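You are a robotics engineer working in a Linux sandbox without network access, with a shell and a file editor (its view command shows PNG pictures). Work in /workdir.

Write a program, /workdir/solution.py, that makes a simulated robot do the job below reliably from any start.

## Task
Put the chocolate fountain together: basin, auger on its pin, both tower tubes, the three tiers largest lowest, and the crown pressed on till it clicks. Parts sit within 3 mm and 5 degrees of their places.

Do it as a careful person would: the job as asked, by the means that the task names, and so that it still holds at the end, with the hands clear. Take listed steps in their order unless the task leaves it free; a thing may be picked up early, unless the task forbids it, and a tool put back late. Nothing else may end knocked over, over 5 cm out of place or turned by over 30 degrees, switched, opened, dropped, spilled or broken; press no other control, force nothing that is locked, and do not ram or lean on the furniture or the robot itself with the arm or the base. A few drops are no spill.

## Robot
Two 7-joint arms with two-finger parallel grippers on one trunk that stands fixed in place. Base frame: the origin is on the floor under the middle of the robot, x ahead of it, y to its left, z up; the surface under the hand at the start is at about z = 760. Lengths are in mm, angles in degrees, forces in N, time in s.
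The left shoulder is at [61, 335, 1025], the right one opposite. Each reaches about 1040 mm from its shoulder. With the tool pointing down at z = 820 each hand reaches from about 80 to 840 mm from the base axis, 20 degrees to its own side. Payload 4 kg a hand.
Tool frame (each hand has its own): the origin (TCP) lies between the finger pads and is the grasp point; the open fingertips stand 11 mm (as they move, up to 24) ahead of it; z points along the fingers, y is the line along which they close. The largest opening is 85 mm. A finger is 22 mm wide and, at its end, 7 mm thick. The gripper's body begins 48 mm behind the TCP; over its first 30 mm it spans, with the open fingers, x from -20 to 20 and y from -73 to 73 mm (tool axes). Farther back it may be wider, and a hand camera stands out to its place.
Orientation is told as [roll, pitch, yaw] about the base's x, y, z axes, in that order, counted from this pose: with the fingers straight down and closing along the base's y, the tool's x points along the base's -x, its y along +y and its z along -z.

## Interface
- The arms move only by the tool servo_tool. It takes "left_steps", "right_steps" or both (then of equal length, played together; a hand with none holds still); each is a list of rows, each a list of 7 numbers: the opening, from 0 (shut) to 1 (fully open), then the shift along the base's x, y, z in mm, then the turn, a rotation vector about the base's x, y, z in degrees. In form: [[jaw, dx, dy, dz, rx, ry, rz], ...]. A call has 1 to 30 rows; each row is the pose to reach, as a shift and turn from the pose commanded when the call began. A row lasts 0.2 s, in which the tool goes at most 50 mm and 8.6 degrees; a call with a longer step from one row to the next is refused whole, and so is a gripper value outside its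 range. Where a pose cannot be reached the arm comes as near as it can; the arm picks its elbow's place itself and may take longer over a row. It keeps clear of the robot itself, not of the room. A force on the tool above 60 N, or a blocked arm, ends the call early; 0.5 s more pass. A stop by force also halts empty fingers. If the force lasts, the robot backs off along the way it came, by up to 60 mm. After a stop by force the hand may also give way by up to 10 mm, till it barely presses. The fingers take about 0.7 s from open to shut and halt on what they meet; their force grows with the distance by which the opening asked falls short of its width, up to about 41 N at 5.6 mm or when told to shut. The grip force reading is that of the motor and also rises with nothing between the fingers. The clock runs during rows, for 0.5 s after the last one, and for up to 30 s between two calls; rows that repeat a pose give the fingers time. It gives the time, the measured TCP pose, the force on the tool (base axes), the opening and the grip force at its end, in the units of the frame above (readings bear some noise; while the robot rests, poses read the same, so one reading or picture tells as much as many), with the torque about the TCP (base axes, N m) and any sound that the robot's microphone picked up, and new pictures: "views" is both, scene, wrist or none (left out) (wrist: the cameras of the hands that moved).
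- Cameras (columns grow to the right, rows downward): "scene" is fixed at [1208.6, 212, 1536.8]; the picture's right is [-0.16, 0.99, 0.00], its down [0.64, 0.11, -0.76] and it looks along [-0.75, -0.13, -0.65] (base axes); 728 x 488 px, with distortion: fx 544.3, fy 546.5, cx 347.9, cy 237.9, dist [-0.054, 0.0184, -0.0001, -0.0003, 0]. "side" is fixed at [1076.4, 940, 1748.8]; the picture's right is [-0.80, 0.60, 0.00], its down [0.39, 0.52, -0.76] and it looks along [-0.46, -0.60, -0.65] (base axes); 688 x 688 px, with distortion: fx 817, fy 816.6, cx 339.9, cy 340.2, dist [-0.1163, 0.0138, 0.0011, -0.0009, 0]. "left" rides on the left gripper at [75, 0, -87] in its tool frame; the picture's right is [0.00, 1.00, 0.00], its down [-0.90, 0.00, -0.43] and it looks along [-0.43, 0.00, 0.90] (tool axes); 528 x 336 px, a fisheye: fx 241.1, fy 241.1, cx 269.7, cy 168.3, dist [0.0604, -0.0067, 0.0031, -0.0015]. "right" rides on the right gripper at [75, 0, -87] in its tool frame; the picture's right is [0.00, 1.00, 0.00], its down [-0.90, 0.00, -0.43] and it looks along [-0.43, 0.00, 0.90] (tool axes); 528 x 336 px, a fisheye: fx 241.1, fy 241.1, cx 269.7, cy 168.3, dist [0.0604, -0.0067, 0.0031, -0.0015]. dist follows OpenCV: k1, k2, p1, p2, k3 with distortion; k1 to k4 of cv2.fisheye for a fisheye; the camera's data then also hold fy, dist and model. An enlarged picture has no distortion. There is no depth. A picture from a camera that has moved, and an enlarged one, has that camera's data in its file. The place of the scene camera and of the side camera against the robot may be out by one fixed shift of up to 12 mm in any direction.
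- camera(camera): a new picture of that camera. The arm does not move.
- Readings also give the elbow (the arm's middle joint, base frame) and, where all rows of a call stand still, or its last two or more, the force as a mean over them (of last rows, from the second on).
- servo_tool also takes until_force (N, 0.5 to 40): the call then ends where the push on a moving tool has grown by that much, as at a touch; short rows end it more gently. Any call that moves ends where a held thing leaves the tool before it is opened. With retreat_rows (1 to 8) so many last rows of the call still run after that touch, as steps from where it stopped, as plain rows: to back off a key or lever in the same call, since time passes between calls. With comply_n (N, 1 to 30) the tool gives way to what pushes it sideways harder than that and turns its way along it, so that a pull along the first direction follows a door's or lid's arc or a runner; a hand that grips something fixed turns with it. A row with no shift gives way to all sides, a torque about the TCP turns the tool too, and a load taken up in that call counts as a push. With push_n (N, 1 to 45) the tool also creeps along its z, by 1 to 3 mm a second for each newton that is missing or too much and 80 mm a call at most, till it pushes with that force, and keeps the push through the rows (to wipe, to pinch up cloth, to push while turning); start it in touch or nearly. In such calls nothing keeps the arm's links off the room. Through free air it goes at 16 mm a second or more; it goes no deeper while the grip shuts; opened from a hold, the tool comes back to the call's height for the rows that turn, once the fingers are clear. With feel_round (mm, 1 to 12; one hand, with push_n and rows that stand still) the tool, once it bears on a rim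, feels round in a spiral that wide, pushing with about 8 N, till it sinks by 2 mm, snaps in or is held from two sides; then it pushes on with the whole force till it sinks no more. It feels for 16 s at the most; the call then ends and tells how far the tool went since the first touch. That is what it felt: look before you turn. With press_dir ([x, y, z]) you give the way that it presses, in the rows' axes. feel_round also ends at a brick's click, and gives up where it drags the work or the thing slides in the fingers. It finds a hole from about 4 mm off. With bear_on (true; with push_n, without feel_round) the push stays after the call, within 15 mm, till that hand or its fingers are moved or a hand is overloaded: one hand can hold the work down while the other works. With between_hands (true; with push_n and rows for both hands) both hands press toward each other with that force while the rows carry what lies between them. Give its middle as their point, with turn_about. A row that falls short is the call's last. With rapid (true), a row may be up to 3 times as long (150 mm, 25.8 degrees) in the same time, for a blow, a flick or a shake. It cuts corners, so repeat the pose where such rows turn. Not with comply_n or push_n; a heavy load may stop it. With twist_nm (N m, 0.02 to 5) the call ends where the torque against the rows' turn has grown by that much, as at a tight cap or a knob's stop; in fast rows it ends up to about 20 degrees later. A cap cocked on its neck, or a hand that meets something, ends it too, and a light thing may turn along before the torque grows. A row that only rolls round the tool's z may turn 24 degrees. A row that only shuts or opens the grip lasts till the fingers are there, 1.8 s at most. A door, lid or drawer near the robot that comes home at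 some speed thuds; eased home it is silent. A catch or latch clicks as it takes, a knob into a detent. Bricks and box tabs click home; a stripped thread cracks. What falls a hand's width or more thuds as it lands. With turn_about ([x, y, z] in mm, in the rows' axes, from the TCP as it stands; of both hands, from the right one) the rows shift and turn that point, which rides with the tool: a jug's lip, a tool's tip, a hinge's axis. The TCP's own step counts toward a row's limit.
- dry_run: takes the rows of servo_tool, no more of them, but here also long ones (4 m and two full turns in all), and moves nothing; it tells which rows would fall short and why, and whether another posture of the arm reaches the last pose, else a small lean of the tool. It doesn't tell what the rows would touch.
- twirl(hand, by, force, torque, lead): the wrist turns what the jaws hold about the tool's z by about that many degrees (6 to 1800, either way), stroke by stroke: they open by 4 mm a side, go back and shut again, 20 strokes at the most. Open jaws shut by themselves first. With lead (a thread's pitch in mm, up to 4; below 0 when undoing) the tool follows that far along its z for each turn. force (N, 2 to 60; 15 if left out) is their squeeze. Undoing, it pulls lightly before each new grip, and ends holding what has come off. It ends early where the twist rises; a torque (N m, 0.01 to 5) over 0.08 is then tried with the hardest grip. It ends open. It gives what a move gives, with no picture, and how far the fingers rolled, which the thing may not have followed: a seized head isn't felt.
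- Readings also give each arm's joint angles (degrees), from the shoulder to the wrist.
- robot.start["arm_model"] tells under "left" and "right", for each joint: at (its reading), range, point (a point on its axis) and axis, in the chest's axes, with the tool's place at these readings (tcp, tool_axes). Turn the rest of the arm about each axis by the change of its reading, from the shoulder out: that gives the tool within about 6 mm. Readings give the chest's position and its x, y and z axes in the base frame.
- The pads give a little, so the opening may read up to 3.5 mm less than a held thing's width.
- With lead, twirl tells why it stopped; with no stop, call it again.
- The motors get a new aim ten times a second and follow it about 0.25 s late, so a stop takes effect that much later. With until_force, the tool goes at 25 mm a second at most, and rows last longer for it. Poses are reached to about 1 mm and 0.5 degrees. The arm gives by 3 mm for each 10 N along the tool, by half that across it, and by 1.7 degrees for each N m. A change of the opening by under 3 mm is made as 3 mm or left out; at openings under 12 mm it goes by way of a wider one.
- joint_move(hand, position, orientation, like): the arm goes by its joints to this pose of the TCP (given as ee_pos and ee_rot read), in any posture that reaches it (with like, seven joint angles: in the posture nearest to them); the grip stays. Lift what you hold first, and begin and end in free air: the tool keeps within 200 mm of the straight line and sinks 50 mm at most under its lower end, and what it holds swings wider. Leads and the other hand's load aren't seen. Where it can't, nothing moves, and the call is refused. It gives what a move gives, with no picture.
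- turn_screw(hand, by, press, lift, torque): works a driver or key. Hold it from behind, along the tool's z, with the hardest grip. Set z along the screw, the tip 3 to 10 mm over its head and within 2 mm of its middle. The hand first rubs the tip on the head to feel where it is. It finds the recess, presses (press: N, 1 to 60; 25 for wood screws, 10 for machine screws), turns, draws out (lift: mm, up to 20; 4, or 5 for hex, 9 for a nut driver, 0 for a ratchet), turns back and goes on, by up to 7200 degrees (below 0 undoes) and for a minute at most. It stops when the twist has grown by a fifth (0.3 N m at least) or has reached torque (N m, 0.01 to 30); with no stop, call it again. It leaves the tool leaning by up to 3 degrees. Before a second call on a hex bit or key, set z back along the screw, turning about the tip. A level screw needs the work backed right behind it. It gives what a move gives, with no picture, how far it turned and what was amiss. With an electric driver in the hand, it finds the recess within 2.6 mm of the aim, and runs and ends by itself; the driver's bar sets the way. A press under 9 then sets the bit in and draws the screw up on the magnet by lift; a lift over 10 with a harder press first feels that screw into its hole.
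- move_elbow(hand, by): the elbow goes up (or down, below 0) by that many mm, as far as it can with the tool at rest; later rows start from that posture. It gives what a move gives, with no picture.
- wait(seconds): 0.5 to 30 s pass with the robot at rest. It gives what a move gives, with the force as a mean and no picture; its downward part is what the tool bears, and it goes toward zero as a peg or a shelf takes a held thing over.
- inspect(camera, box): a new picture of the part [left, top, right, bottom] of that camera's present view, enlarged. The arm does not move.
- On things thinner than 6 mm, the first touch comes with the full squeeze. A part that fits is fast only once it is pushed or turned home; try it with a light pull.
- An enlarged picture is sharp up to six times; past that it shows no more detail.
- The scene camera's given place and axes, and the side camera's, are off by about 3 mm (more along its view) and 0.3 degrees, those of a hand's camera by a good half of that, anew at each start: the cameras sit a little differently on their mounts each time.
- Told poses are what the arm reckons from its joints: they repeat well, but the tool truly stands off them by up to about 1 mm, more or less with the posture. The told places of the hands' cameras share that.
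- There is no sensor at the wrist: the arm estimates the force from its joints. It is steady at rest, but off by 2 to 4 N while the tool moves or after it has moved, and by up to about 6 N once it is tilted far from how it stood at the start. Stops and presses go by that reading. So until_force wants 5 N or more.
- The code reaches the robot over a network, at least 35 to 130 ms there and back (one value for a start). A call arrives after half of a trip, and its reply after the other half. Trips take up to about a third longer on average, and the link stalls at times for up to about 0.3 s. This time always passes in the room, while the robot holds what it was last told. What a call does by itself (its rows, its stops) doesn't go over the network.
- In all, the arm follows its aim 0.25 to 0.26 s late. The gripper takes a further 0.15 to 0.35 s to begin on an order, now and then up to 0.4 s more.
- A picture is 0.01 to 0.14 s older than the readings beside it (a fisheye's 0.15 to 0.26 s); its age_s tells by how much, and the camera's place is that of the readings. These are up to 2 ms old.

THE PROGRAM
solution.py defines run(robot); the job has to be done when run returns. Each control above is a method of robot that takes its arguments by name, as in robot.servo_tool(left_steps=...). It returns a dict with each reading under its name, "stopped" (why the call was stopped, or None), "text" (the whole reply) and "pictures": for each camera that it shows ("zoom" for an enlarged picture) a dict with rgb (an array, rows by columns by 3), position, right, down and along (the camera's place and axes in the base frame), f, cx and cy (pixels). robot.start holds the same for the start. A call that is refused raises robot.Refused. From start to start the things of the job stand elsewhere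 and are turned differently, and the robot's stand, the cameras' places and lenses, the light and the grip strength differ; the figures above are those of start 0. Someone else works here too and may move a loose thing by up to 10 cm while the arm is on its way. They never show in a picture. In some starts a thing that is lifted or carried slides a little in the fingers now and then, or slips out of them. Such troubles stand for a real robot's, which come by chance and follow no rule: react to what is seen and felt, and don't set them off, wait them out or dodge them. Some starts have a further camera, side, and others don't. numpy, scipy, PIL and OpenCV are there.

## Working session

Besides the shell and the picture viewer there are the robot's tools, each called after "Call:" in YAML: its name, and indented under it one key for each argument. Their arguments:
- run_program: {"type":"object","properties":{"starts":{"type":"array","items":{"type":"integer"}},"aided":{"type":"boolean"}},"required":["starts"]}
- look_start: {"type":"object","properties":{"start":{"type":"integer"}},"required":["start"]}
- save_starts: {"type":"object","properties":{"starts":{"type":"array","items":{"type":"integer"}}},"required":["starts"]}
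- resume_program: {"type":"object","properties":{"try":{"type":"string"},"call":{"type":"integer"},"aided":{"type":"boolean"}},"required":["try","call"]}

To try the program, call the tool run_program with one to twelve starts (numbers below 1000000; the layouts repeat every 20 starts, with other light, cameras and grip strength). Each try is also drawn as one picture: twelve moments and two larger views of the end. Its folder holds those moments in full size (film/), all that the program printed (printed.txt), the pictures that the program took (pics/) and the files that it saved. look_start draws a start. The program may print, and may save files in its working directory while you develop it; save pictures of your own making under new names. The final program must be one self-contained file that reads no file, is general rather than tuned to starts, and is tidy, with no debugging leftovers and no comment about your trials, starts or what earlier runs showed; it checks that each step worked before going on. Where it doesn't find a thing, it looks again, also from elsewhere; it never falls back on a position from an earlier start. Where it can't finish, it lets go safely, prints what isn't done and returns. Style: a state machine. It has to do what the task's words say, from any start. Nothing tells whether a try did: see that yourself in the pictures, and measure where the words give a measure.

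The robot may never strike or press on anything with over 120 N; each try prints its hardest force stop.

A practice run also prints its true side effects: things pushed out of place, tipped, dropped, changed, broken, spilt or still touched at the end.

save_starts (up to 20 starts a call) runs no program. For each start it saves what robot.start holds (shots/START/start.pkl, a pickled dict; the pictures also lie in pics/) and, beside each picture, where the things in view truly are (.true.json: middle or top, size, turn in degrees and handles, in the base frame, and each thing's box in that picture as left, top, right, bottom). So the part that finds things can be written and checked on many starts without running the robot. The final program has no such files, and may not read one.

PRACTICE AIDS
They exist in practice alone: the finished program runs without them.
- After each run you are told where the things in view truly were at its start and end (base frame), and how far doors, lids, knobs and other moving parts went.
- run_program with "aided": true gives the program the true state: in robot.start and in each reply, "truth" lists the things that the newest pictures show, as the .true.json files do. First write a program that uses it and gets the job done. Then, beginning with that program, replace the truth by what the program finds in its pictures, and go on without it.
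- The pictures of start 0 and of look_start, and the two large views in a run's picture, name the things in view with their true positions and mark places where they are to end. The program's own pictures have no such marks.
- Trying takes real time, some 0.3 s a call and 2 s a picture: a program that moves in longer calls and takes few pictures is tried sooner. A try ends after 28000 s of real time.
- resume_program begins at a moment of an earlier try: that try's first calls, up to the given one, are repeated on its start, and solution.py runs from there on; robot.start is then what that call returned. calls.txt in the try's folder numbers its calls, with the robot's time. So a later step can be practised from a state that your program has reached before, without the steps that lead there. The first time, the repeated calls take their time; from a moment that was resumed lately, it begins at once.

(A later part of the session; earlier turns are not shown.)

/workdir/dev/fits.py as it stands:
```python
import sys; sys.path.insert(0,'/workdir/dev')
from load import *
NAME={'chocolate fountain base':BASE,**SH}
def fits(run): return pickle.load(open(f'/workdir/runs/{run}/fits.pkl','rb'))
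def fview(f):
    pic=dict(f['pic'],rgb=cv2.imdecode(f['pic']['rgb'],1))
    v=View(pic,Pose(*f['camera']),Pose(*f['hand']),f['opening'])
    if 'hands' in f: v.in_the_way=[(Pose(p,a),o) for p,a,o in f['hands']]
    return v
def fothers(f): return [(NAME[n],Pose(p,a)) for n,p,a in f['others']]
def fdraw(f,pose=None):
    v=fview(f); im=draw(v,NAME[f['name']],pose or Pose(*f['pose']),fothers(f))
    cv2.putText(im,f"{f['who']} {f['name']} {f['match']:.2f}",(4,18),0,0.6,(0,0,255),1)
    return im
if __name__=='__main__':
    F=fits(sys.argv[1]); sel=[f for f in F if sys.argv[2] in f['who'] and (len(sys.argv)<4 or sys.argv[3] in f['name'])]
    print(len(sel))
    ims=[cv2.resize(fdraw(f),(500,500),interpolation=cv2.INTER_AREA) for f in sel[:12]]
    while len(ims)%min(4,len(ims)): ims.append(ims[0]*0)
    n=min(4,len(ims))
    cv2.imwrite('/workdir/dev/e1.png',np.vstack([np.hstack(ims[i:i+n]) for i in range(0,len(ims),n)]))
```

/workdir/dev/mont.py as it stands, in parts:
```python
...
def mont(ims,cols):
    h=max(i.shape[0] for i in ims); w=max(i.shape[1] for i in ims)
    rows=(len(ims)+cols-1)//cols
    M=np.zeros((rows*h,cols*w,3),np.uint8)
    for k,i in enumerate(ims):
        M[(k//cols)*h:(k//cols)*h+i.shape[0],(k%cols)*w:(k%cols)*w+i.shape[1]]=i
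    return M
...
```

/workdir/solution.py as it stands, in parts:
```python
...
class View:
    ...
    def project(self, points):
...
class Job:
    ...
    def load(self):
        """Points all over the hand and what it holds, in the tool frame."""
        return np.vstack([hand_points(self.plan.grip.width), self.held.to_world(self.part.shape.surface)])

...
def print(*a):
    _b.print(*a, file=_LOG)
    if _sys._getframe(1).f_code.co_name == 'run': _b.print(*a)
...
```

```bash
cd /workdir/runs; for s in 42 43 46 50 55; do echo == $s; sed -n '/press crown/,$p' 012_start$s/log.txt | cut -c1-150; done; cd ../dev; cat mont.py; python3 fits.py 012_start54 still_there wide; cp e1.png e2.png;  python3 fits.py 012_start55 still_there narrow
```

```text
== 42
press crown t=912.9 #511
   #514 servo_tool [404.8, 70.7, 996.2] F [1.2, -1.0, 1.3] w 44.8 ['stopped in row 5 (right hand): touch']
   #515 servo_tool [404.8, 71.5, 995.3] F [-0.3, -3.3, 15.1] w 42.4 ['heard: snap']
   #516 servo_tool [405.1, 71.0, 1017.3] F [0.3, -0.5, -1.2] w 44.8 ['stopped in row 4 (right hand): the held thing left the tool']
   verify fountain cr m=0.79 mid=[404.29  71.06 963.53] tilt=0.6 moved=[-0.34  0.44  0.53] err=[0.29 0.06 0.53] ttilt=0
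finish  t=928.0 #522
The fountain is together.
VERDICT ok
calls 525 time 940.3 cpu 75
== 43
press crown t=708.4 #424
   #427 servo_tool [454.0, 21.4, 996.0] F [0.0, 0.2, 2.3] w 45.6 ['stopped in row 5 (right hand): touch']
   #428 servo_tool [454.5, 22.4, 996.2] F [-1.1, -2.2, 15.9] w 42.9 []
   #429 servo_tool [454.4, 22.3, 995.7] F [-1.1, -2.6, 24.8] w 43.2 []
   #430 servo_tool [454.4, 22.8, 994.5] F [-1.9, -4.5, 34.9] w 44.0 ['heard: snap']
   #431 servo_tool [453.8, 22.1, 1012.0] F [-1.3, 0.8, -1.2] w 41.9 ['stopped in row 4 (right hand): the held thing left the tool']
   verify fountain cr m=0.79 mid=[454.27  21.61 964.61] tilt=0.1 moved=[-0.36  1.72  1.61] err=[-0.73  0.61  1.61] ttilt=0
finish  t=729.2 #437
The fountain is together.
VERDICT ok
calls 440 time 740.1 cpu 49
== 46
press crown t=690.1 #421
   #424 servo_tool [405.8, 21.0, 996.3] F [-0.6, -0.8, 2.1] w 45.2 ['stopped in row 5 (right hand): touch']
   #425 servo_tool [405.4, 22.3, 996.0] F [-5.1, -2.9, 16.6] w 44.8 []
   #426 servo_tool [404.7, 23.1, 994.4] F [-4.7, -1.7, 24.3] w 44.4 ['heard: snap']
   #427 servo_tool [405.4, 21.0, 1010.9] F [-1.3, -1.3, -0.5] w 42.8 ['stopped in row 4 (right hand): the held thing left the tool']
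   verify fountain cr m=0.76 mid=[405.46  20.93 963.6 ] tilt=0.5 moved=[0.4  0.41 0.6 ] err=[ 0.46 -0.07  0.6 ] ttilt=0
finish  t=707.7 #433
The fountain is together.
VERDICT ok
calls 436 time 715.2 cpu 51
== 50
press crown t=724.1 #421
   #424 servo_tool [506.0, -29.0, 996.3] F [-0.5, -0.5, 2.4] w 45.1 ['stopped in row 5 (right hand): touch']
   #425 servo_tool [505.5, -29.1, 996.4] F [-1.7, -2.1, 15.8] w 42.9 []
   #426 servo_tool [505.6, -29.2, 995.0] F [-1.6, -2.6, 24.6] w 43.7 ['heard: snap']
   #427 servo_tool [505.4, -29.8, 1018.1] F [-0.7, -1.0, 0.1] w 44.8 ['stopped in row 4 (right hand): the held thing left the tool']
   verify fountain cr m=0.74 mid=[505.   -29.63 963.45] tilt=0.4 moved=[0.27 0.06 0.45] err=[-0.    0.37  0.45] ttilt=0
finish  t=742.5 #433
The fountain is together.
VERDICT ok
calls 436 time 752.4 cpu 52
== 55
press crown t=1008.2 #566
   #569 servo_tool [405.1, 69.1, 997.0] F [-1.4, 0.3, 2.3] w 40.7 ['stopped in row 6 (right hand): touch']
   #570 servo_tool [405.4, 69.5, 996.6] F [-2.7, -1.7, 15.2] w 41.4 []
   #571 servo_tool [405.4, 70.2, 996.0] F [-2.9, -2.3, 24.7] w 42.6 []
   #572 servo_tool [405.6, 70.4, 994.7] F [-4.1, -3.2, 34.8] w 43.7 ['heard: snap']
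   #573 servo_tool [405.1, 69.0, 1012.4] F [-1.5, 0.7, -1.2] w 44.8 ['stopped in row 4 (right hand): the held thing left the tool']
   verify fountain cr m=0.80 mid=[405.41  70.62 963.1 ] tilt=0.4 moved=[0.33 0.53 0.1 ] err=[-0.59  0.62  0.1 ] ttilt=0
finish  t=1029.3 #579
The fountain is together.
VERDICT ok
calls 582 time 1041.3 cpu 81
import pickle,cv2,numpy as np,sys
def mont(ims,cols):
    h=max(i.shape[0] for i in ims); w=max(i.shape[1] for i in ims)
    rows=(len(ims)+cols-1)//cols
    M=np.zeros((rows*h,cols*w,3),np.uint8)
    for k,i in enumerate(ims):
        M[(k//cols)*h:(k//cols)*h+i.shape[0],(k%cols)*w:(k%cols)*w+i.shape[1]]=i
    return M
if __name__=='__main__':
    for cam,cols,rng in (('scene',3,range(0,9)),('right',3,range(0,12))):
        ims=[]
        for s in rng:
            d=pickle.load(open(f'shots/{s}/start.pkl','rb'))
            im=d['pictures'][cam]['rgb'][:,:,::-1].copy()
            cv2.putText(im,str(s),(5,25),0,1,(0,255,255),2)
            ims.append(im)
        cv2.imwrite(f'dev/m_{cam}.png',mont(ims,cols))
10
7
```

View /workdir/runs/012_start54/film.png

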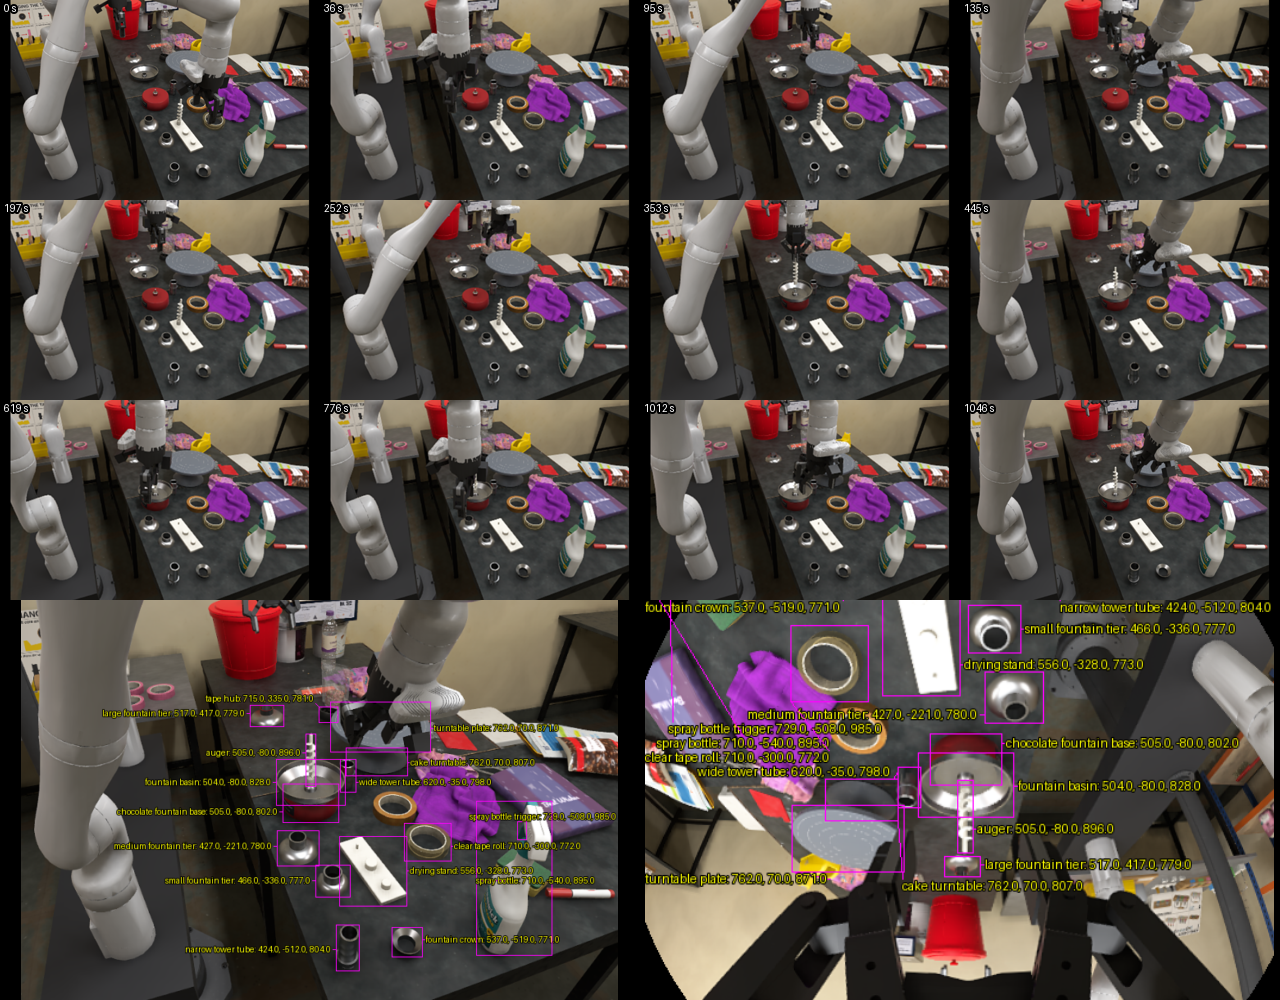

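View /workdir/dev/e1.png

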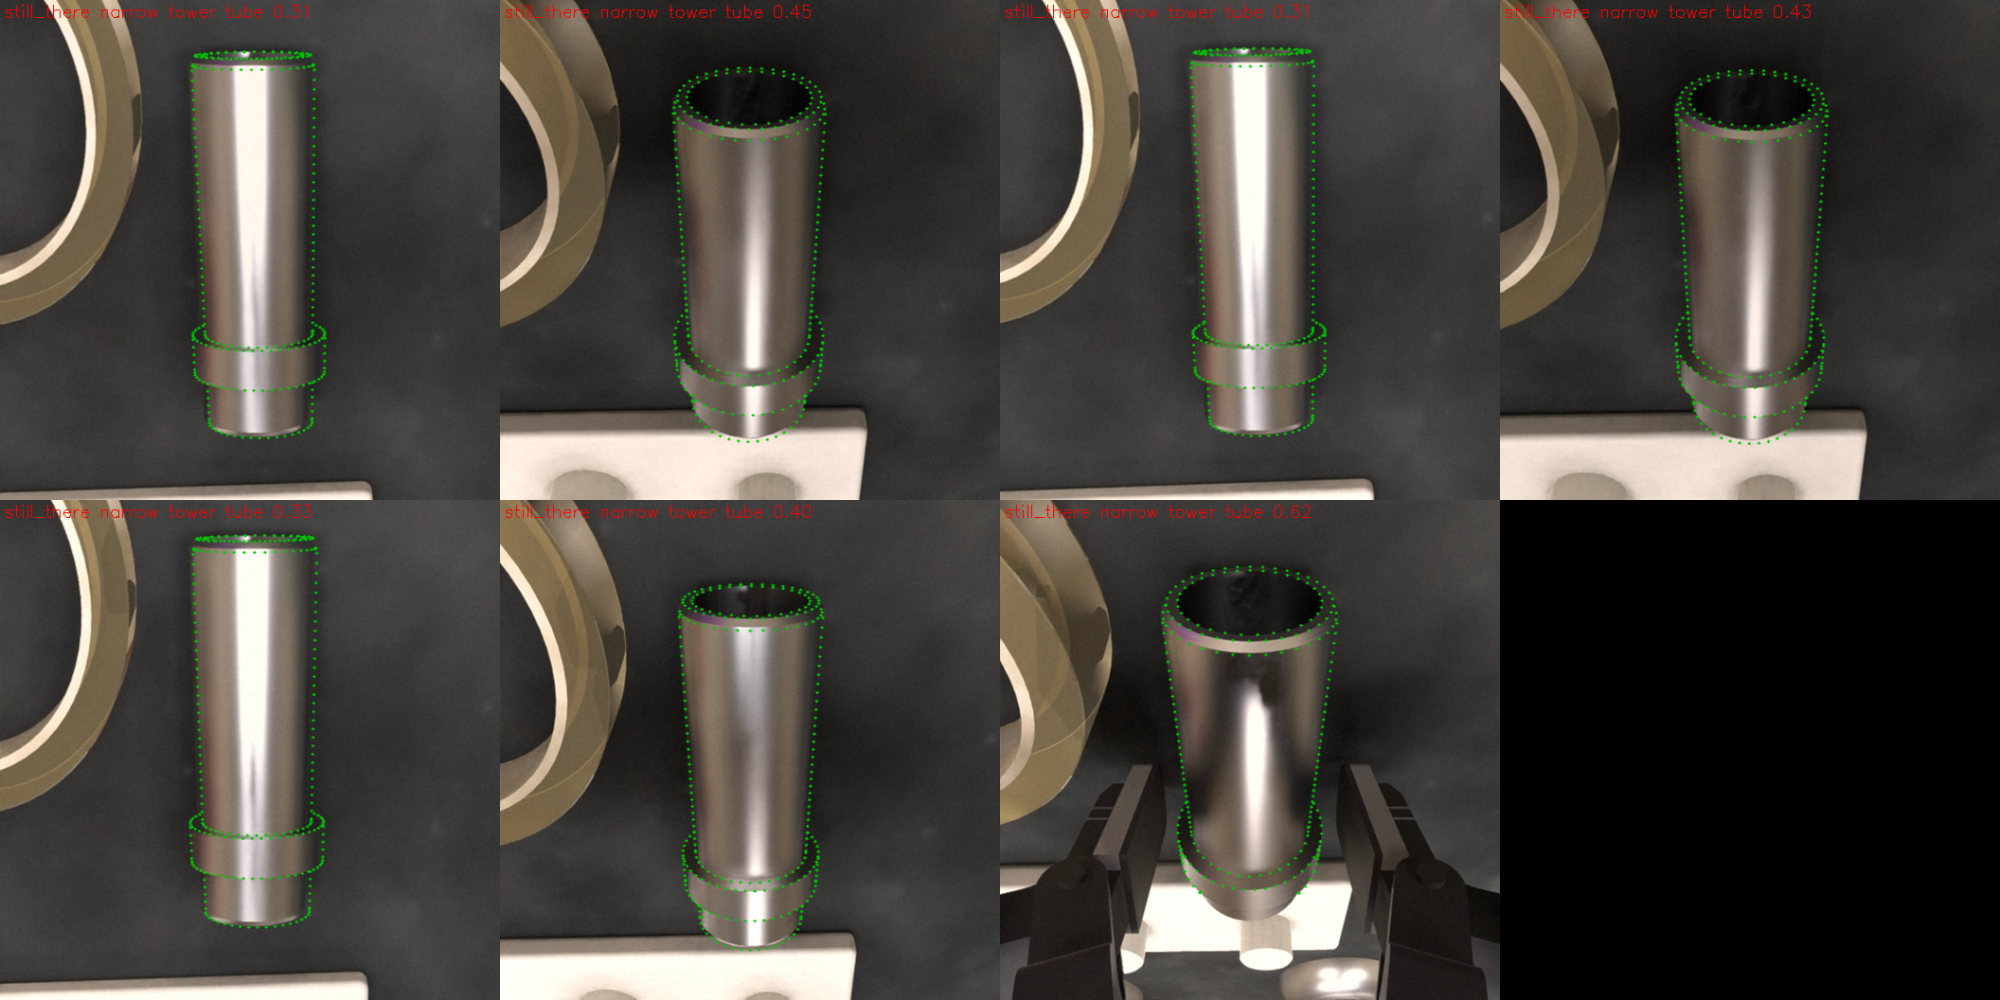

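```bash
cd /workdir/runs; for s in 42 43 46 47 50 55; do echo == $s; grep -E "plan|lowered|check_grip|verify|touch|since" 012_start$s/log.txt | sed -e 's/np.float64//g' -e 's/array//g' | awk '/plan/{printf "\n%s cost %s |", $2, $NF} /check_grip/{printf " %s %s", $2, $4; match($0,/tilt=[0-9.]+/); printf " %s", substr($0,RSTART,RLENGTH); match($0,/err=\[[^]]*\]/); e=substr($0,RSTART,RLENGTH)} /lowered/{printf " %s low %s", e, $2} /since/{printf " FEEL"} /verify/{printf " v%s", $4}'; echo; done
```

```text
== 42

left cost (16.8)) |
left cost (16.8)) | fountain m=0.69 tilt=0.2 fountain m=0.69 tilt=0.2 err=[-0.16 -0.41  0.02] low 0.4 vm=0.86
right cost (0.6)) | auger mid=[405.69 tilt=0.2 auger mid=[405.69 tilt=0.2 err=[0.69 0.52 0.21] low 0.2 vmid=[404.55
right cost (12.1)) | wide m=0.57 tilt=0.3 wide m=0.57 tilt=0.3 err=[1.33 0.32 0.23] low -0.0 vm=0.65
right cost (11.1)) | narrow m=0.50 tilt=0.4 narrow m=0.50 tilt=0.4 err=[ 0.35  0.34 -0.07] low 0.2 vm=0.75
left cost (38.3)) | large m=0.72 tilt=0.2 large m=0.72 tilt=0.2 err=[-0.12  0.18  0.08] low -0.1 vm=0.62
right cost (27.3)) | medium m=0.70 tilt=0.5 medium m=0.70 tilt=0.5 err=[ 0.65  0.23 -0.15] low 1.4 vm=0.71
right cost (23.3)) | small m=0.53 tilt=1.5 small m=0.55 tilt=2.4 err=[0.7  0.93 0.27] low 1.3 vm=0.76
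right cost (3.2)) | fountain m=0.47 tilt=0.4 fountain m=0.47 tilt=0.7 err=[-1.53  0.57  0.48] low 1.5 vm=0.83 vm=0.79
== 43

left cost (40.0)) | fountain m=0.59 tilt=0.8 fountain m=0.59 tilt=0.9 err=[ 0.04  0.32 -0.7 ] low -0.5 vm=0.88
right cost (0.8)) | auger mid=[453.98 tilt=0.5 auger mid=[453.95 tilt=0.5 err=[-0.05 -0.26 -0.25] low -0.1 vmid=[454.02
right cost (13.3)) | wide m=0.59 tilt=0.1 wide m=0.59 tilt=0.1 err=[ 0.09 -0.38  0.1 ] low -0.3 vm=0.76
right cost (10.8)) | narrow m=0.55 tilt=0.2 narrow m=0.55 tilt=0.2 err=[ 0.17  0.53 -0.07] low -0.4 vm=0.81
left cost (39.1)) | large m=0.66 tilt=0.2 large m=0.66 tilt=0.3 err=[-0.29 -0.85 -0.98] low -1.6 vm=0.70
right cost (26.5)) | medium m=0.63 tilt=0.5 medium m=0.64 tilt=0.3 err=[ 0.04  0.88 -0.45] low 1.0 vm=0.77
right cost (23.7)) | small m=0.62 tilt=0.3 small m=0.63 tilt=0.4 err=[-0.22  0.39  0.06] low 0.9 vm=0.75
right cost (3.4)) | fountain m=0.45 tilt=0.5 fountain m=0.44 tilt=0.5 FEEL err=[-0.32  0.16  0.17] low 1.0 vm=0.82 vm=0.79
== 46

left cost (205.3)) | fountain m=0.75 tilt=0.4 fountain m=0.75 tilt=0.4 err=[ 0.77 -0.07  0.2 ] low -0.2 vm=0.90
right cost (0.8)) | auger mid=[405.91 tilt=0.2 auger mid=[405.91 tilt=0.2 err=[-0.09 -0.28  0.33] low 0.3 vmid=[404.18
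right cost (13.9)) | wide m=0.65 tilt=0.3 wide m=0.64 tilt=0.3 err=[ 0.46  0.12 -0.15] low -0.4 vm=0.57
right cost (10.3)) | narrow m=0.33 tilt=0.8 narrow m=0.55 tilt=0.4 err=[ 0.14 -0.26 -0.94] low -0.3 vm=0.78
left cost (39.7)) | large m=0.72 tilt=0.2 large m=0.72 tilt=0.2 err=[ 0.2   0.46 -0.42] low -1.7 vm=0.62
right cost (24.2)) | medium m=0.60 tilt=0.5 medium m=0.62 tilt=0.4 err=[ 0.39  0.04 -0.5 ] low 1.1 vm=0.75
right cost (22.7)) | small m=0.70 tilt=0.2 small m=0.69 tilt=0.2 err=[ 0.54 -0.24 -0.83] low 0.7 vm=0.81
right cost (3.0)) | fountain m=0.50 tilt=0.5 fountain m=0.51 tilt=0.6 err=[-0.16 -0.15 -0.35] low 0.3 vm=0.75 vm=0.76
== 47

left cost (16.9)) | fountain m=0.60 tilt=1.1 fountain m=0.60 tilt=1.1 err=[ 0.22 -0.16 -0.46] low -1.0 vm=0.90
right cost (0.6)) | auger mid=[455.3 tilt=0.4 auger mid=[456.21 tilt=0.8 err=[1.21 0.9  0.06] low -0.4 vmid=[454.36
right cost (12.1)) | wide m=0.42 tilt=1.0 wide m=0.50 tilt=0.3 err=[ 1.86 -0.13 -1.25] low -1.2 vm=0.77
right cost (10.3)) | narrow m=0.36 tilt=0.4 narrow m=0.36 tilt=2.3 err=[ 2.76 -2.93 -2.44] low -0.1 vm=0.76
left cost (39.2)) | large m=0.62 tilt=0.3 large m=0.62 tilt=0.3 err=[-0.32 -0.24 -0.75] low -1.7 vm=0.62
right cost (26.7)) | medium m=0.48 tilt=0.7 medium m=0.46 tilt=1.4 err=[ 0.61 -0.29  0.66] low 1.0 vm=0.71
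right cost (22.6)) |
right cost (21.3)) | small m=0.59 tilt=0.4 small m=0.59 tilt=0.4 err=[ 0.46 -0.44 -0.21] low 1.3 vm=0.75
right cost (3.2)) | fountain m=0.46 tilt=0.4 fountain m=0.46 tilt=0.4 err=[0.82 0.78 0.25] low 0.8 vm=0.78
== 50

left cost (17.0)) | fountain m=0.68 tilt=0.2 fountain m=0.68 tilt=0.2 err=[0.2  0.56 0.57] low 0.7 vm=0.85
right cost (0.6)) | auger mid=[504.12 tilt=0.3 auger mid=[504.1 tilt=0.3 err=[-0.9 -0.5  0.3] low 0.4 vmid=[504.96
right cost (11.8)) | wide m=0.53 tilt=0.6 wide m=0.53 tilt=0.6 err=[-0.52 -0.12  0.4 ] low 0.5 vm=0.76
right cost (29.9)) | narrow m=0.58 tilt=0.5 narrow m=0.58 tilt=0.5 err=[-0.28  0.39  1.12] low 0.7 vm=0.67
left cost (34.1)) | large m=0.78 tilt=0.3 large m=0.78 tilt=0.3 err=[-0.43  0.33  1.39] low 0.5 vm=0.70
right cost (27.3)) | medium m=0.61 tilt=0.4 medium m=0.61 tilt=0.4 err=[-0.55 -0.55  0.65] low 1.4 vm=0.70
right cost (24.1)) | small m=0.63 tilt=0.3 small m=0.63 tilt=0.4 err=[-1.07  0.71  0.83] low 1.8 vm=0.79
right cost (3.2)) | fountain m=0.47 tilt=0.5 fountain m=0.48 tilt=0.5 err=[-0.31  0.98  0.85] low 1.4 vm=0.76 vm=0.74
== 55

left cost (25.1)) | fountain m=0.73 tilt=0.2 fountain m=0.73 tilt=0.2 err=[ 0.2  -0.46  0.27] low 0.1 vm=0.90
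right cost (0.7)) | auger mid=[404.84 tilt=0.3 auger mid=[404.84 tilt=0.3 err=[-0.16  0.36  0.39] low 0.2 vmid=[404.65
right cost (12.6)) | wide m=0.62 tilt=0.2 wide m=0.63 tilt=0.2 err=[-0.78  0.03  0.12] low -0.2 vm=0.74
right cost (19.3)) |
right cost (24.0)) |
right cost (49.4)) | narrow m=0.49 tilt=0.3 narrow m=0.49 tilt=0.3 err=[ 0.17 -0.26 -0.11] low 0.0 vm=0.80
left cost (47.3)) | large m=0.66 tilt=0.3 large m=0.66 tilt=0.3 err=[ 0.3  -0.51 -0.43] low -1.1 vm=0.61
right cost (26.0)) | medium m=0.63 tilt=0.6 medium m=0.63 tilt=0.6 err=[0.31 0.42 0.13] low 1.2 vm=0.75
right cost (22.9)) | small m=0.76 tilt=0.2 small m=0.76 tilt=0.1 err=[-0.02  0.36 -0.18] low 1.0 vm=0.76
right cost (3.2)) | fountain m=0.54 tilt=0.2 fountain m=0.54 tilt=0.2 err=[-0.12 -0.07  0.67] low 1.1 vm=0.81 vm=0.80
```

```bash
cd /workdir/dev; cat > t15.py <<'E'
from fits import *
ims=[]
for run,name in (('012_start46','narrow'),('012_start47','narrow'),('012_start47','wide'),('012_start47','crown')):
    sel=[f for f in fits(run) if f['who']=='check_grip' and name in f['name']]
    for f in (sel[2:4] if run.endswith('46') else sel[:2]): ims.append(cv2.resize(fdraw(f),(500,500),interpolation=cv2.INTER_AREA))
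cv2.imwrite('e1.png',mont(ims,4))
E
python3 t15.py; grep -B8 -A6 "check_grip narrow" ../runs/012_start46/log.txt | cut -c1-160 | head -14;  grep -E "calibrate|check_tower|check_grip [wn]|verify" ../runs/012_start47/log.txt | cut -c1-160
```

```text
   lowered -0.4 [  48.7   35.9  -31.7  118.1   83.9   60.9 -140.8]
   verify wide tower  m=0.57 mid=[404.78  20.13 851.19] tilt=0.1 moved=[-0.29 -0.4   0.19] err=[-0.22  0.13  0.19] ttilt=0
approach narrow tube t=420.0 #235
   plan right (Grip(width=31, height=57, lean=0.0, across=0.0, back=0.0), 53.0, 74, array([-16.,  33., -30., 106.,  22.,  46.,  50.]), array([ 24.,  34., -36., 
   still_there narrow towe m=0.76 mid=[ 481.16 -297.21  816.52] tilt=0.0 moved=[ 0.07 -0.13  0.14] err=[ 0.16 -0.21  0.52] ttilt=0
   still_there narrow towe m=0.74 mid=[ 481.18 -296.46  816.73] tilt=0.0 moved=[0.02 0.75 0.21] err=[0.18 0.54 0.73] ttilt=0
   still_there narrow towe m=0.67 mid=[ 480.96 -296.29  816.54] tilt=0.0 moved=[-0.22  0.17 -0.19] err=[-0.04  0.71  0.54] ttilt=0
   check_tower fountain ba m=0.73 mid=[405.45  20.39 826.73] tilt=0.1 moved=[ 0.51  0.45 -0.63] err=[ 0.45  0.39 -1.27] ttilt=0
   check_grip narrow towe m=0.33 mid=[ 406.1    20.8  1032.47] tilt=0.8 moved=[ 0.91  0.17 -3.07] err=[ 0.1  -0.2   1.47] ttilt=0
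   check_grip narrow towe m=0.55 mid=[ 406.14   20.74 1030.06] tilt=0.4 moved=[-4.11  3.19 -6.5 ] err=[ 0.14 -0.26 -0.94] ttilt=0
   #263 servo_tool [404.8, 21.0, 962.2] F [-1.1, -0.8, 1.1] w 30.4 ['stopped in row 14 (right hand): touch']
   lowered -0.3 [ 18.4  36.4 -46.7  83.4  27.4  71.6  81.3]
   verify narrow towe m=0.78 mid=[404.69  21.57 920.17] tilt=0.1 moved=[-0.38  1.05  1.17] err=[-0.31  0.57  1.17] ttilt=0
approach large tier t=469.9 #271
   calibrate left [455.45  70.3  758.73] [ 74.7    0.74 -86.11] 0.3
   calibrate right [455.09  70.55 759.89] [ 75.25  -0.23 -88.6 ] 0.0
   check_tower chocolate f m=0.44 mid=[455.88  70.43 802.23] tilt=0.0 moved=[0.61 0.01 0.23] err=[0.88 0.43 0.23] ttilt=0
   verify fountain ba m=0.90 mid=[456.37  69.99 826.42] tilt=0.1 moved=[ 1.1  -0.43 -1.58] err=[ 0.37 -0.01 -1.58] ttilt=0
   check_tower fountain ba m=0.62 mid=[456.13  69.48 825.6 ] tilt=0.1 moved=[-0.24 -0.51 -0.82] err=[ 0.13 -0.52 -2.4 ] ttilt=0
   verify auger m=0.71 mid=[454.36  69.96 896.18] tilt=0.3 moved=[-0.91 -0.46  0.18] err=[ 0.36 -0.04  0.18] ttilt=0 dyaw=0.8
   check_tower fountain ba m=0.65 mid=[456.16  69.59 825.63] tilt=0.1 moved=[-0.21 -0.4  -0.8 ] err=[ 0.16 -0.41 -2.37] ttilt=0
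   check_grip wide tower  m=0.42 mid=[ 456.36   69.91 1027.13] tilt=1.0 moved=[ 0.9   0.07 -1.71] err=[ 1.36  0.91 -0.87] ttilt=0
   check_grip wide tower  m=0.50 mid=[ 456.86   68.87 1026.75] tilt=0.3 moved=[-1.76  4.43 -3.32] err=[ 1.86 -0.13 -1.25] ttilt=0
   verify wide tower  m=0.77 mid=[453.62  71.59 852.26] tilt=0.1 moved=[-1.65  1.16  1.26] err=[-0.38  0.59  1.26] ttilt=0
   check_tower fountain ba m=0.69 mid=[455.35  69.91 825.61] tilt=0.1 moved=[-1.01 -0.07 -0.81] err=[ 0.35 -1.09 -2.39] ttilt=0
   check_grip narrow towe m=0.36 mid=[ 456.61   70.21 1034.34] tilt=0.4 moved=[ 0.75 -0.57 -1.03] err=[ 0.61  0.21 -0.66] ttilt=0
   check_grip narrow towe m=0.36 mid=[ 458.76   67.07 1032.56] tilt=2.3 moved=[ 0.11  1.11 -3.68] err=[ 2.76 -2.93 -2.44] ttilt=0
   verify narrow towe m=0.76 mid=[455.13  70.2  920.23] tilt=0.1 moved=[-0.13 -0.22  1.23] err=[0.13 0.2  1.23] ttilt=0
   check_tower fountain ba m=0.74 mid=[455.4   71.56 827.21] tilt=0.1 moved=[-0.97  1.58  0.78] err=[ 0.4   0.56 -0.79] ttilt=0
   verify large fount m=0.62 mid=[455.49  71.23 864.86] tilt=0.2 moved=[ 0.22  0.8  -2.14] err=[ 0.49  0.23 -1.14] ttilt=0
   check_tower fountain ba m=0.70 mid=[455.34  70.13 825.94] tilt=0.1 moved=[-1.03  0.14 -0.49] err=[ 0.34 -0.87 -2.06] ttilt=0
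   verify medium foun m=0.71 mid=[455.09  70.78 906.25] tilt=0.2 moved=[-0.18  0.36  0.75] err=[ 0.09 -0.22  0.25] ttilt=0
   check_tower fountain ba m=0.64 mid=[455.42  71.22 826.69] tilt=0.0 moved=[-0.14  0.87 -1.31] err=[ 0.42  0.22 -1.31] ttilt=0
   verify small fount m=0.75 mid=[455.5   71.09 934.11] tilt=0.1 moved=[-0.06  0.74  1.61] err=[-0.5   0.09  1.11] ttilt=0
   check_tower fountain ba m=0.63 mid=[455.33  71.19 826.69] tilt=0.0 moved=[-0.23  0.85 -1.31] err=[ 0.33  0.19 -1.31] ttilt=0
   verify fountain cr m=0.78 mid=[455.1   70.69 964.65] tilt=0.5 moved=[-0.47  0.34  1.65] err=[0.1  0.69 0.65] ttilt=0
```

View /workdir/dev/e1.png

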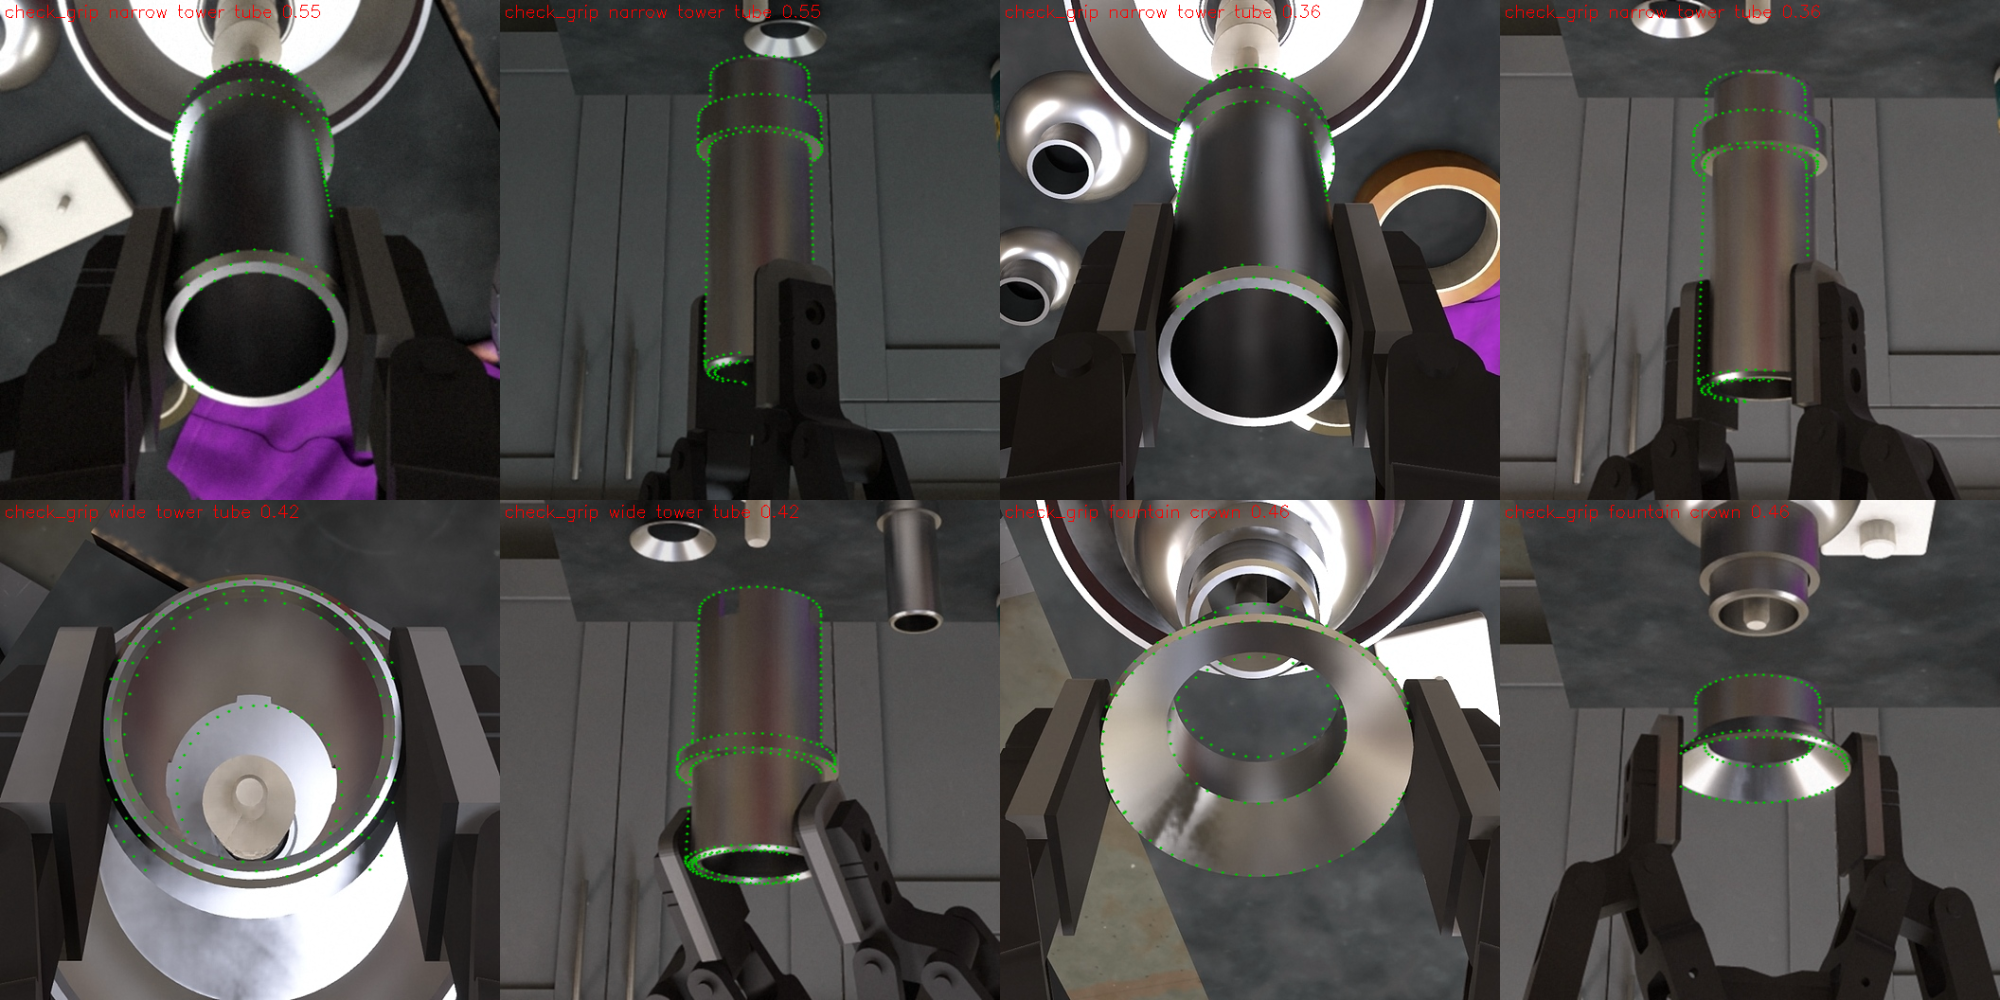

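```bash
cd /workdir/dev; python3 - <<'E'
from fits import *
import json
f=[f for f in fits('012_start47') if f['who']=='check_grip' and 'crown' in f['name']][1]
v=fview(f); import glob
lens=json.load(open('/workdir/runs/012_start47/pics/000_left.json')); print(lens)
v.picture=dict(f=lens.get('f',lens.get('fx')),fy=lens['fy'],cx=lens['cx'],cy=lens['cy'],dist=lens['dist'],model='fisheye')
print(v.project(np.array([[455,70,965.],[455,70,1010]])))
E
sed -n '482,488p' ../runs/012_start47/calls.txt; cd ..; cp solution.py dev/last_debug.py
```

```text
{'position': [375.7, 95.7, 1158.6], 'right': [0.0028, 1.0, 0.0019], 'down': [0.9025, -0.0032, 0.4307], 'along': [0.4308, 0.0005, -0.9025], 'f': 241.1, 'cx': 269.7, 'cy': 168.3, 'fy': 241.1, 'dist': [0.0604, -0.0067, 0.0031, -0.0015], 'model': 'fisheye', 'age_s': 0.182}
[[268.25 209.66]
 [268.06 232.49]]
482 816.2 s joint_move
483 817.3 s wait
484 817.4 s inspect
485 819.1 s servo_tool
486 820.3 s servo_tool
487 822.1 s servo_tool
488 825.1 s servo_tool
```

```bash
cd /workdir; cat > solution.py <<'E'
import numpy as np, cv2
def run(robot):
    ims=[]
    def note(r,tag):
        print(tag,r['right_ee_pos'],r['right_ee_rot'],r['right_force'],r['right_grip_width'],r.get('heard'),r['stopped'])
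        ims.append(robot.inspect(camera='left',box=[238,185,298,245])['pictures']['zoom']['rgb'][:,:,::-1]); return r
    j=45/85
    note(robot.wait(seconds=.5),'start')
    note(robot.servo_tool(right_steps=[[j,0,0,-4*k,0,0,0] for k in range(1,6)],until_force=8),'touch')
    for k in range(4): note(robot.servo_tool(right_steps=[[j,0,0,0,0,0,0]]*3,push_n=15,press_dir=[0,0,-1]),'push')
    cv2.imwrite('m.png',np.vstack([np.hstack(ims[:3]),np.hstack(ims[3:6])]))
E
```

```text
(no output)
```

Call:
resume_program:
  try: "012_start47"
  call: 486

```text
start 47: the program ran to its end; ended at 829 s after 12 calls; force stops 0; side effects: cf crown is still touched; picture: runs/013_start47/film.png
truly, at the start (base frame, mm): fountain basin middle [487.0, 268.0, 778.0], turned -74.0 degrees; auger middle [520.0, -80.0, 842.0], turned -90.0 degrees; wide tower tube middle [481.0, -334.0, 798.0], turned 103.0 degrees; large fountain tier middle [462.0, 544.0, 779.0], turned 86.0 degrees; narrow tower tube middle [544.0, -268.0, 804.0], turned 105.0 degrees; medium fountain tier middle [419.0, -82.0, 780.0], turned -88.0 degrees; small fountain tier middle [434.0, -187.0, 777.0], turned -91.0 degrees; fountain crown middle [400.0, -298.0, 771.0], turned 16.0 degrees; spray bottle trigger middle [678.0, -358.0, 985.0], turned to -0.0 degrees (shut 0.0, open 20.0); chocolate fountain base middle [455.0, 70.0, 802.0], turned -90.0 degrees; spray bottle middle [660.0, -390.0, 895.0], turned -120.0 degrees; drying stand middle [520.0, -140.0, 773.0], turned -90.0 degrees; turntable plate middle [712.0, 220.0, 871.0], turned to -0.0 degrees (shut 0.0, open 360.0); clear tape roll middle [660.0, -150.0, 772.0], turned 110.0 degrees; brown tape roll middle [645.0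, -20.0, 772.0], turned 110.0 degrees; cake turntable middle [712.0, 220.0, 807.0], turned 90.0 degrees
truly, at the end (base frame, mm): fountain basin middle [455.0, 71.0, 828.0], turned -120.0 degrees; auger middle [455.0, 70.0, 896.0], turned -90.0 degrees; wide tower tube middle [455.0, 70.0, 851.0], turned 118.0 degrees; large fountain tier middle [454.0, 71.0, 866.0], turned 56.0 degrees; narrow tower tube middle [454.0, 70.0, 919.0], turned 165.0 degrees; medium fountain tier middle [454.0, 71.0, 906.0], turned -89.0 degrees; small fountain tier middle [454.0, 70.0, 933.0], turned -59.0 degrees; fountain crown middle [454.0, 71.0, 964.0], turned -15.0 degrees; chocolate fountain base middle [455.0, 70.0, 802.0], turned -90.0 degrees; brown tape roll middle [645.0, -20.0, 772.0], turned 110.0 degrees; drying stand middle [520.0, -140.0, 773.0], turned -90.0 degrees; turntable plate middle [712.0, 220.0, 871.0], turned to -0.0 degrees (shut 0.0, open 360.0); cake turntable middle [712.0, 220.0, 807.0], turned 90.0 degrees; clear tape roll middle [660.0, -150.0, 772.0], turned 110.0 degrees; tape hub middle [665.0, 485.0, 781.0], turned 120.0 degrees; large purple rag middle [815.0, -40.0, 773.0], its own corners [[850.0, 127.0, 778.0], [717.0, -54.0, 760.0], [802.0, -191.0, 766.0], [886.0, -36.0, 766.0]], 32% lying open
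truly, parts that move: spray bottle trigger turns from 0 (shut) to 20 (open) degrees: -0 at the start, -0 to -0 on the way, -0 at the end; turntable plate turns from 0 (shut) to 360 (open) degrees: -0 at the start, -0 to -0 on the way, -0 at the end
start [454.6, 70.5, 1009.8] [0.1, 0.1, -90.0] [-0.7, 1.5, -0.5] 45.2 None None
touch [454.9, 71.2, 996.5] [0.0, 0.1, -90.0] [-1.6, 0.0, 2.3] 45.2 None stopped in row 5 (right hand): the force on the tool changed by as much as was asked; the commanded pose now lies on the row's line, as far along as the tool got
push [455.6, 72.0, 996.1] [0.1, 0.3, -90.0] [-0.6, 0.8, 11.8] 44.5 None None
push [456.2, 71.7, 996.1] [0.0, 0.5, -90.0] [-1.1, 0.8, 15.0] 42.8 None None
push [456.2, 71.7, 996.1] [0.0, 0.5, -90.0] [-1.1, 0.8, 15.2] 42.8 None None
push [456.2, 71.7, 996.1] [0.0, 0.5, -90.0] [-1.3, 0.7, 15.1] 42.8 None None
```

```bash
cd /workdir; cat > dev/press.py <<'E'
import numpy as np, cv2
W,DX,DY=45,0,1.5
def run(robot):
    ims=[]
    def note(r,tag):
        print(tag,r['right_ee_pos'],r['right_ee_rot'],r['right_force'],r['right_grip_width'],r.get('heard'),(r['stopped'] or '')[:60])
        if len(ims)<6: ims.append(robot.inspect(camera='left',box=[248,195,288,235])['pictures']['zoom']['rgb'][:,:,::-1])
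        return r
    j=W/85
    robot.servo_tool(right_steps=[[j,DX,DY,0,0,0,0]]*3)
    note(robot.servo_tool(right_steps=[[j,0,0,-4*k,0,0,0] for k in range(1,7)],until_force=8),'touch')
    for f in (15,15,25,35,45):
        r=note(robot.servo_tool(right_steps=[[j,0,0,0,0,0,0]]*(2 if len(ims)==1 else 10),push_n=f,press_dir=[0,0,-1]),'push')
        if r.get('heard'): break
    robot.servo_tool(right_steps=[[j,0,0,10*k,0,0,0] for k in range(1,5)])
    while len(ims)<6: ims.append(ims[0]*0)
    cv2.imwrite('m.png',np.vstack([np.hstack(ims[:3]),np.hstack(ims[3:6])]))
E
cp dev/press.py solution.py
```

```text
(no output)
```

Call:
resume_program:
  try: "012_start47"
  call: 486

```text
start 47: the program ran to its end; ended at 836 s after 14 calls; force stops 0; side effects: cf crown is still touched; picture: runs/014_start47/film.png
truly, at the start (base frame, mm): fountain basin middle [487.0, 268.0, 778.0], turned -74.0 degrees; auger middle [520.0, -80.0, 842.0], turned -90.0 degrees; wide tower tube middle [481.0, -334.0, 798.0], turned 103.0 degrees; large fountain tier middle [462.0, 544.0, 779.0], turned 86.0 degrees; narrow tower tube middle [544.0, -268.0, 804.0], turned 105.0 degrees; medium fountain tier middle [419.0, -82.0, 780.0], turned -88.0 degrees; small fountain tier middle [434.0, -187.0, 777.0], turned -91.0 degrees; fountain crown middle [400.0, -298.0, 771.0], turned 16.0 degrees; spray bottle trigger middle [678.0, -358.0, 985.0], turned to -0.0 degrees (shut 0.0, open 20.0); chocolate fountain base middle [455.0, 70.0, 802.0], turned -90.0 degrees; spray bottle middle [660.0, -390.0, 895.0], turned -120.0 degrees; drying stand middle [520.0, -140.0, 773.0], turned -90.0 degrees; turntable plate middle [712.0, 220.0, 871.0], turned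 to -0.0 degrees (shut 0.0, open 360.0); clear tape roll middle [660.0, -150.0, 772.0], turned 110.0 degrees; brown tape roll middle [645.0, -20.0, 772.0], turned 110.0 degrees; cake turntable middle [712.0, 220.0, 807.0], turned 90.0 degrees
truly, at the end (base frame, mm): fountain basin middle [456.0, 70.0, 828.0], turned -120.0 degrees; auger middle [458.0, 70.0, 896.0], turned -90.0 degrees; large fountain tier middle [459.0, 70.0, 866.0], turned 56.0 degrees; narrow tower tube middle [460.0, 69.0, 919.0], turned 164.0 degrees; medium fountain tier middle [460.0, 70.0, 907.0], turned -90.0 degrees; small fountain tier middle [461.0, 69.0, 934.0], turned -61.0 degrees; fountain crown middle [439.0, 71.0, 973.0], turned -59.0 degrees; chocolate fountain base middle [455.0, 70.0, 802.0], turned -90.0 degrees; brown tape roll middle [645.0, -20.0, 772.0], turned 110.0 degrees; drying stand middle [520.0, -140.0, 773.0], turned -90.0 degrees; turntable plate middle [712.0, 220.0, 871.0], turned to -0.0 degrees (shut 0.0, open 360.0); cake turntable middle [712.0, 220.0, 807.0], turned 90.0 degrees; clear tape roll middle [660.0, -150.0, 772.0], turned 110.0 degrees; tape hub middle [665.0, 485.0, 781.0], turned 120.0 degrees; large purple rag middle [815.0, -40.0, 773.0], its own corners [[850.0, 127.0, 778.0], [717.0, -54.0, 760.0], [802.0, -191.0, 766.0], [886.0, -36.0, 766.0]], 32% lying open
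truly, parts that move: spray bottle trigger turns from 0 (shut) to 20 (open) degrees: -0 at the start, -0 to -0 on the way, -0 at the end; turntable plate turns from 0 (shut) to 360 (open) degrees: -0 at the start, -0 to -0 on the way, -0 at the end
touch [455.1, 72.3, 996.5] [0.0, 0.1, -90.0] [-1.7, 0.0, 2.4] 45.2 None stopped in row 6 (right hand): the force on the tool changed
push [455.3, 72.9, 995.6] [0.1, 0.2, -90.0] [-1.9, -0.5, 10.9] 45.6 None 
push [454.6, 73.3, 992.8] [-0.5, 0.4, -89.9] [-4.8, -0.1, 15.5] 44.9 None 
push [455.9, 73.3, 983.7] [0.0, 0.3, -89.9] [-2.4, -1.3, 0.2] 42.8 None stopped in row 5 (right hand): the held thing left the tool;
push [454.2, 76.9, 974.3] [0.5, 0.6, -89.7] [-9.2, -2.2, 34.8] 54.0 None 
push [455.6, 78.2, 969.7] [1.7, 0.8, -89.8] [-7.6, -1.9, 43.9] 60.1 None
```

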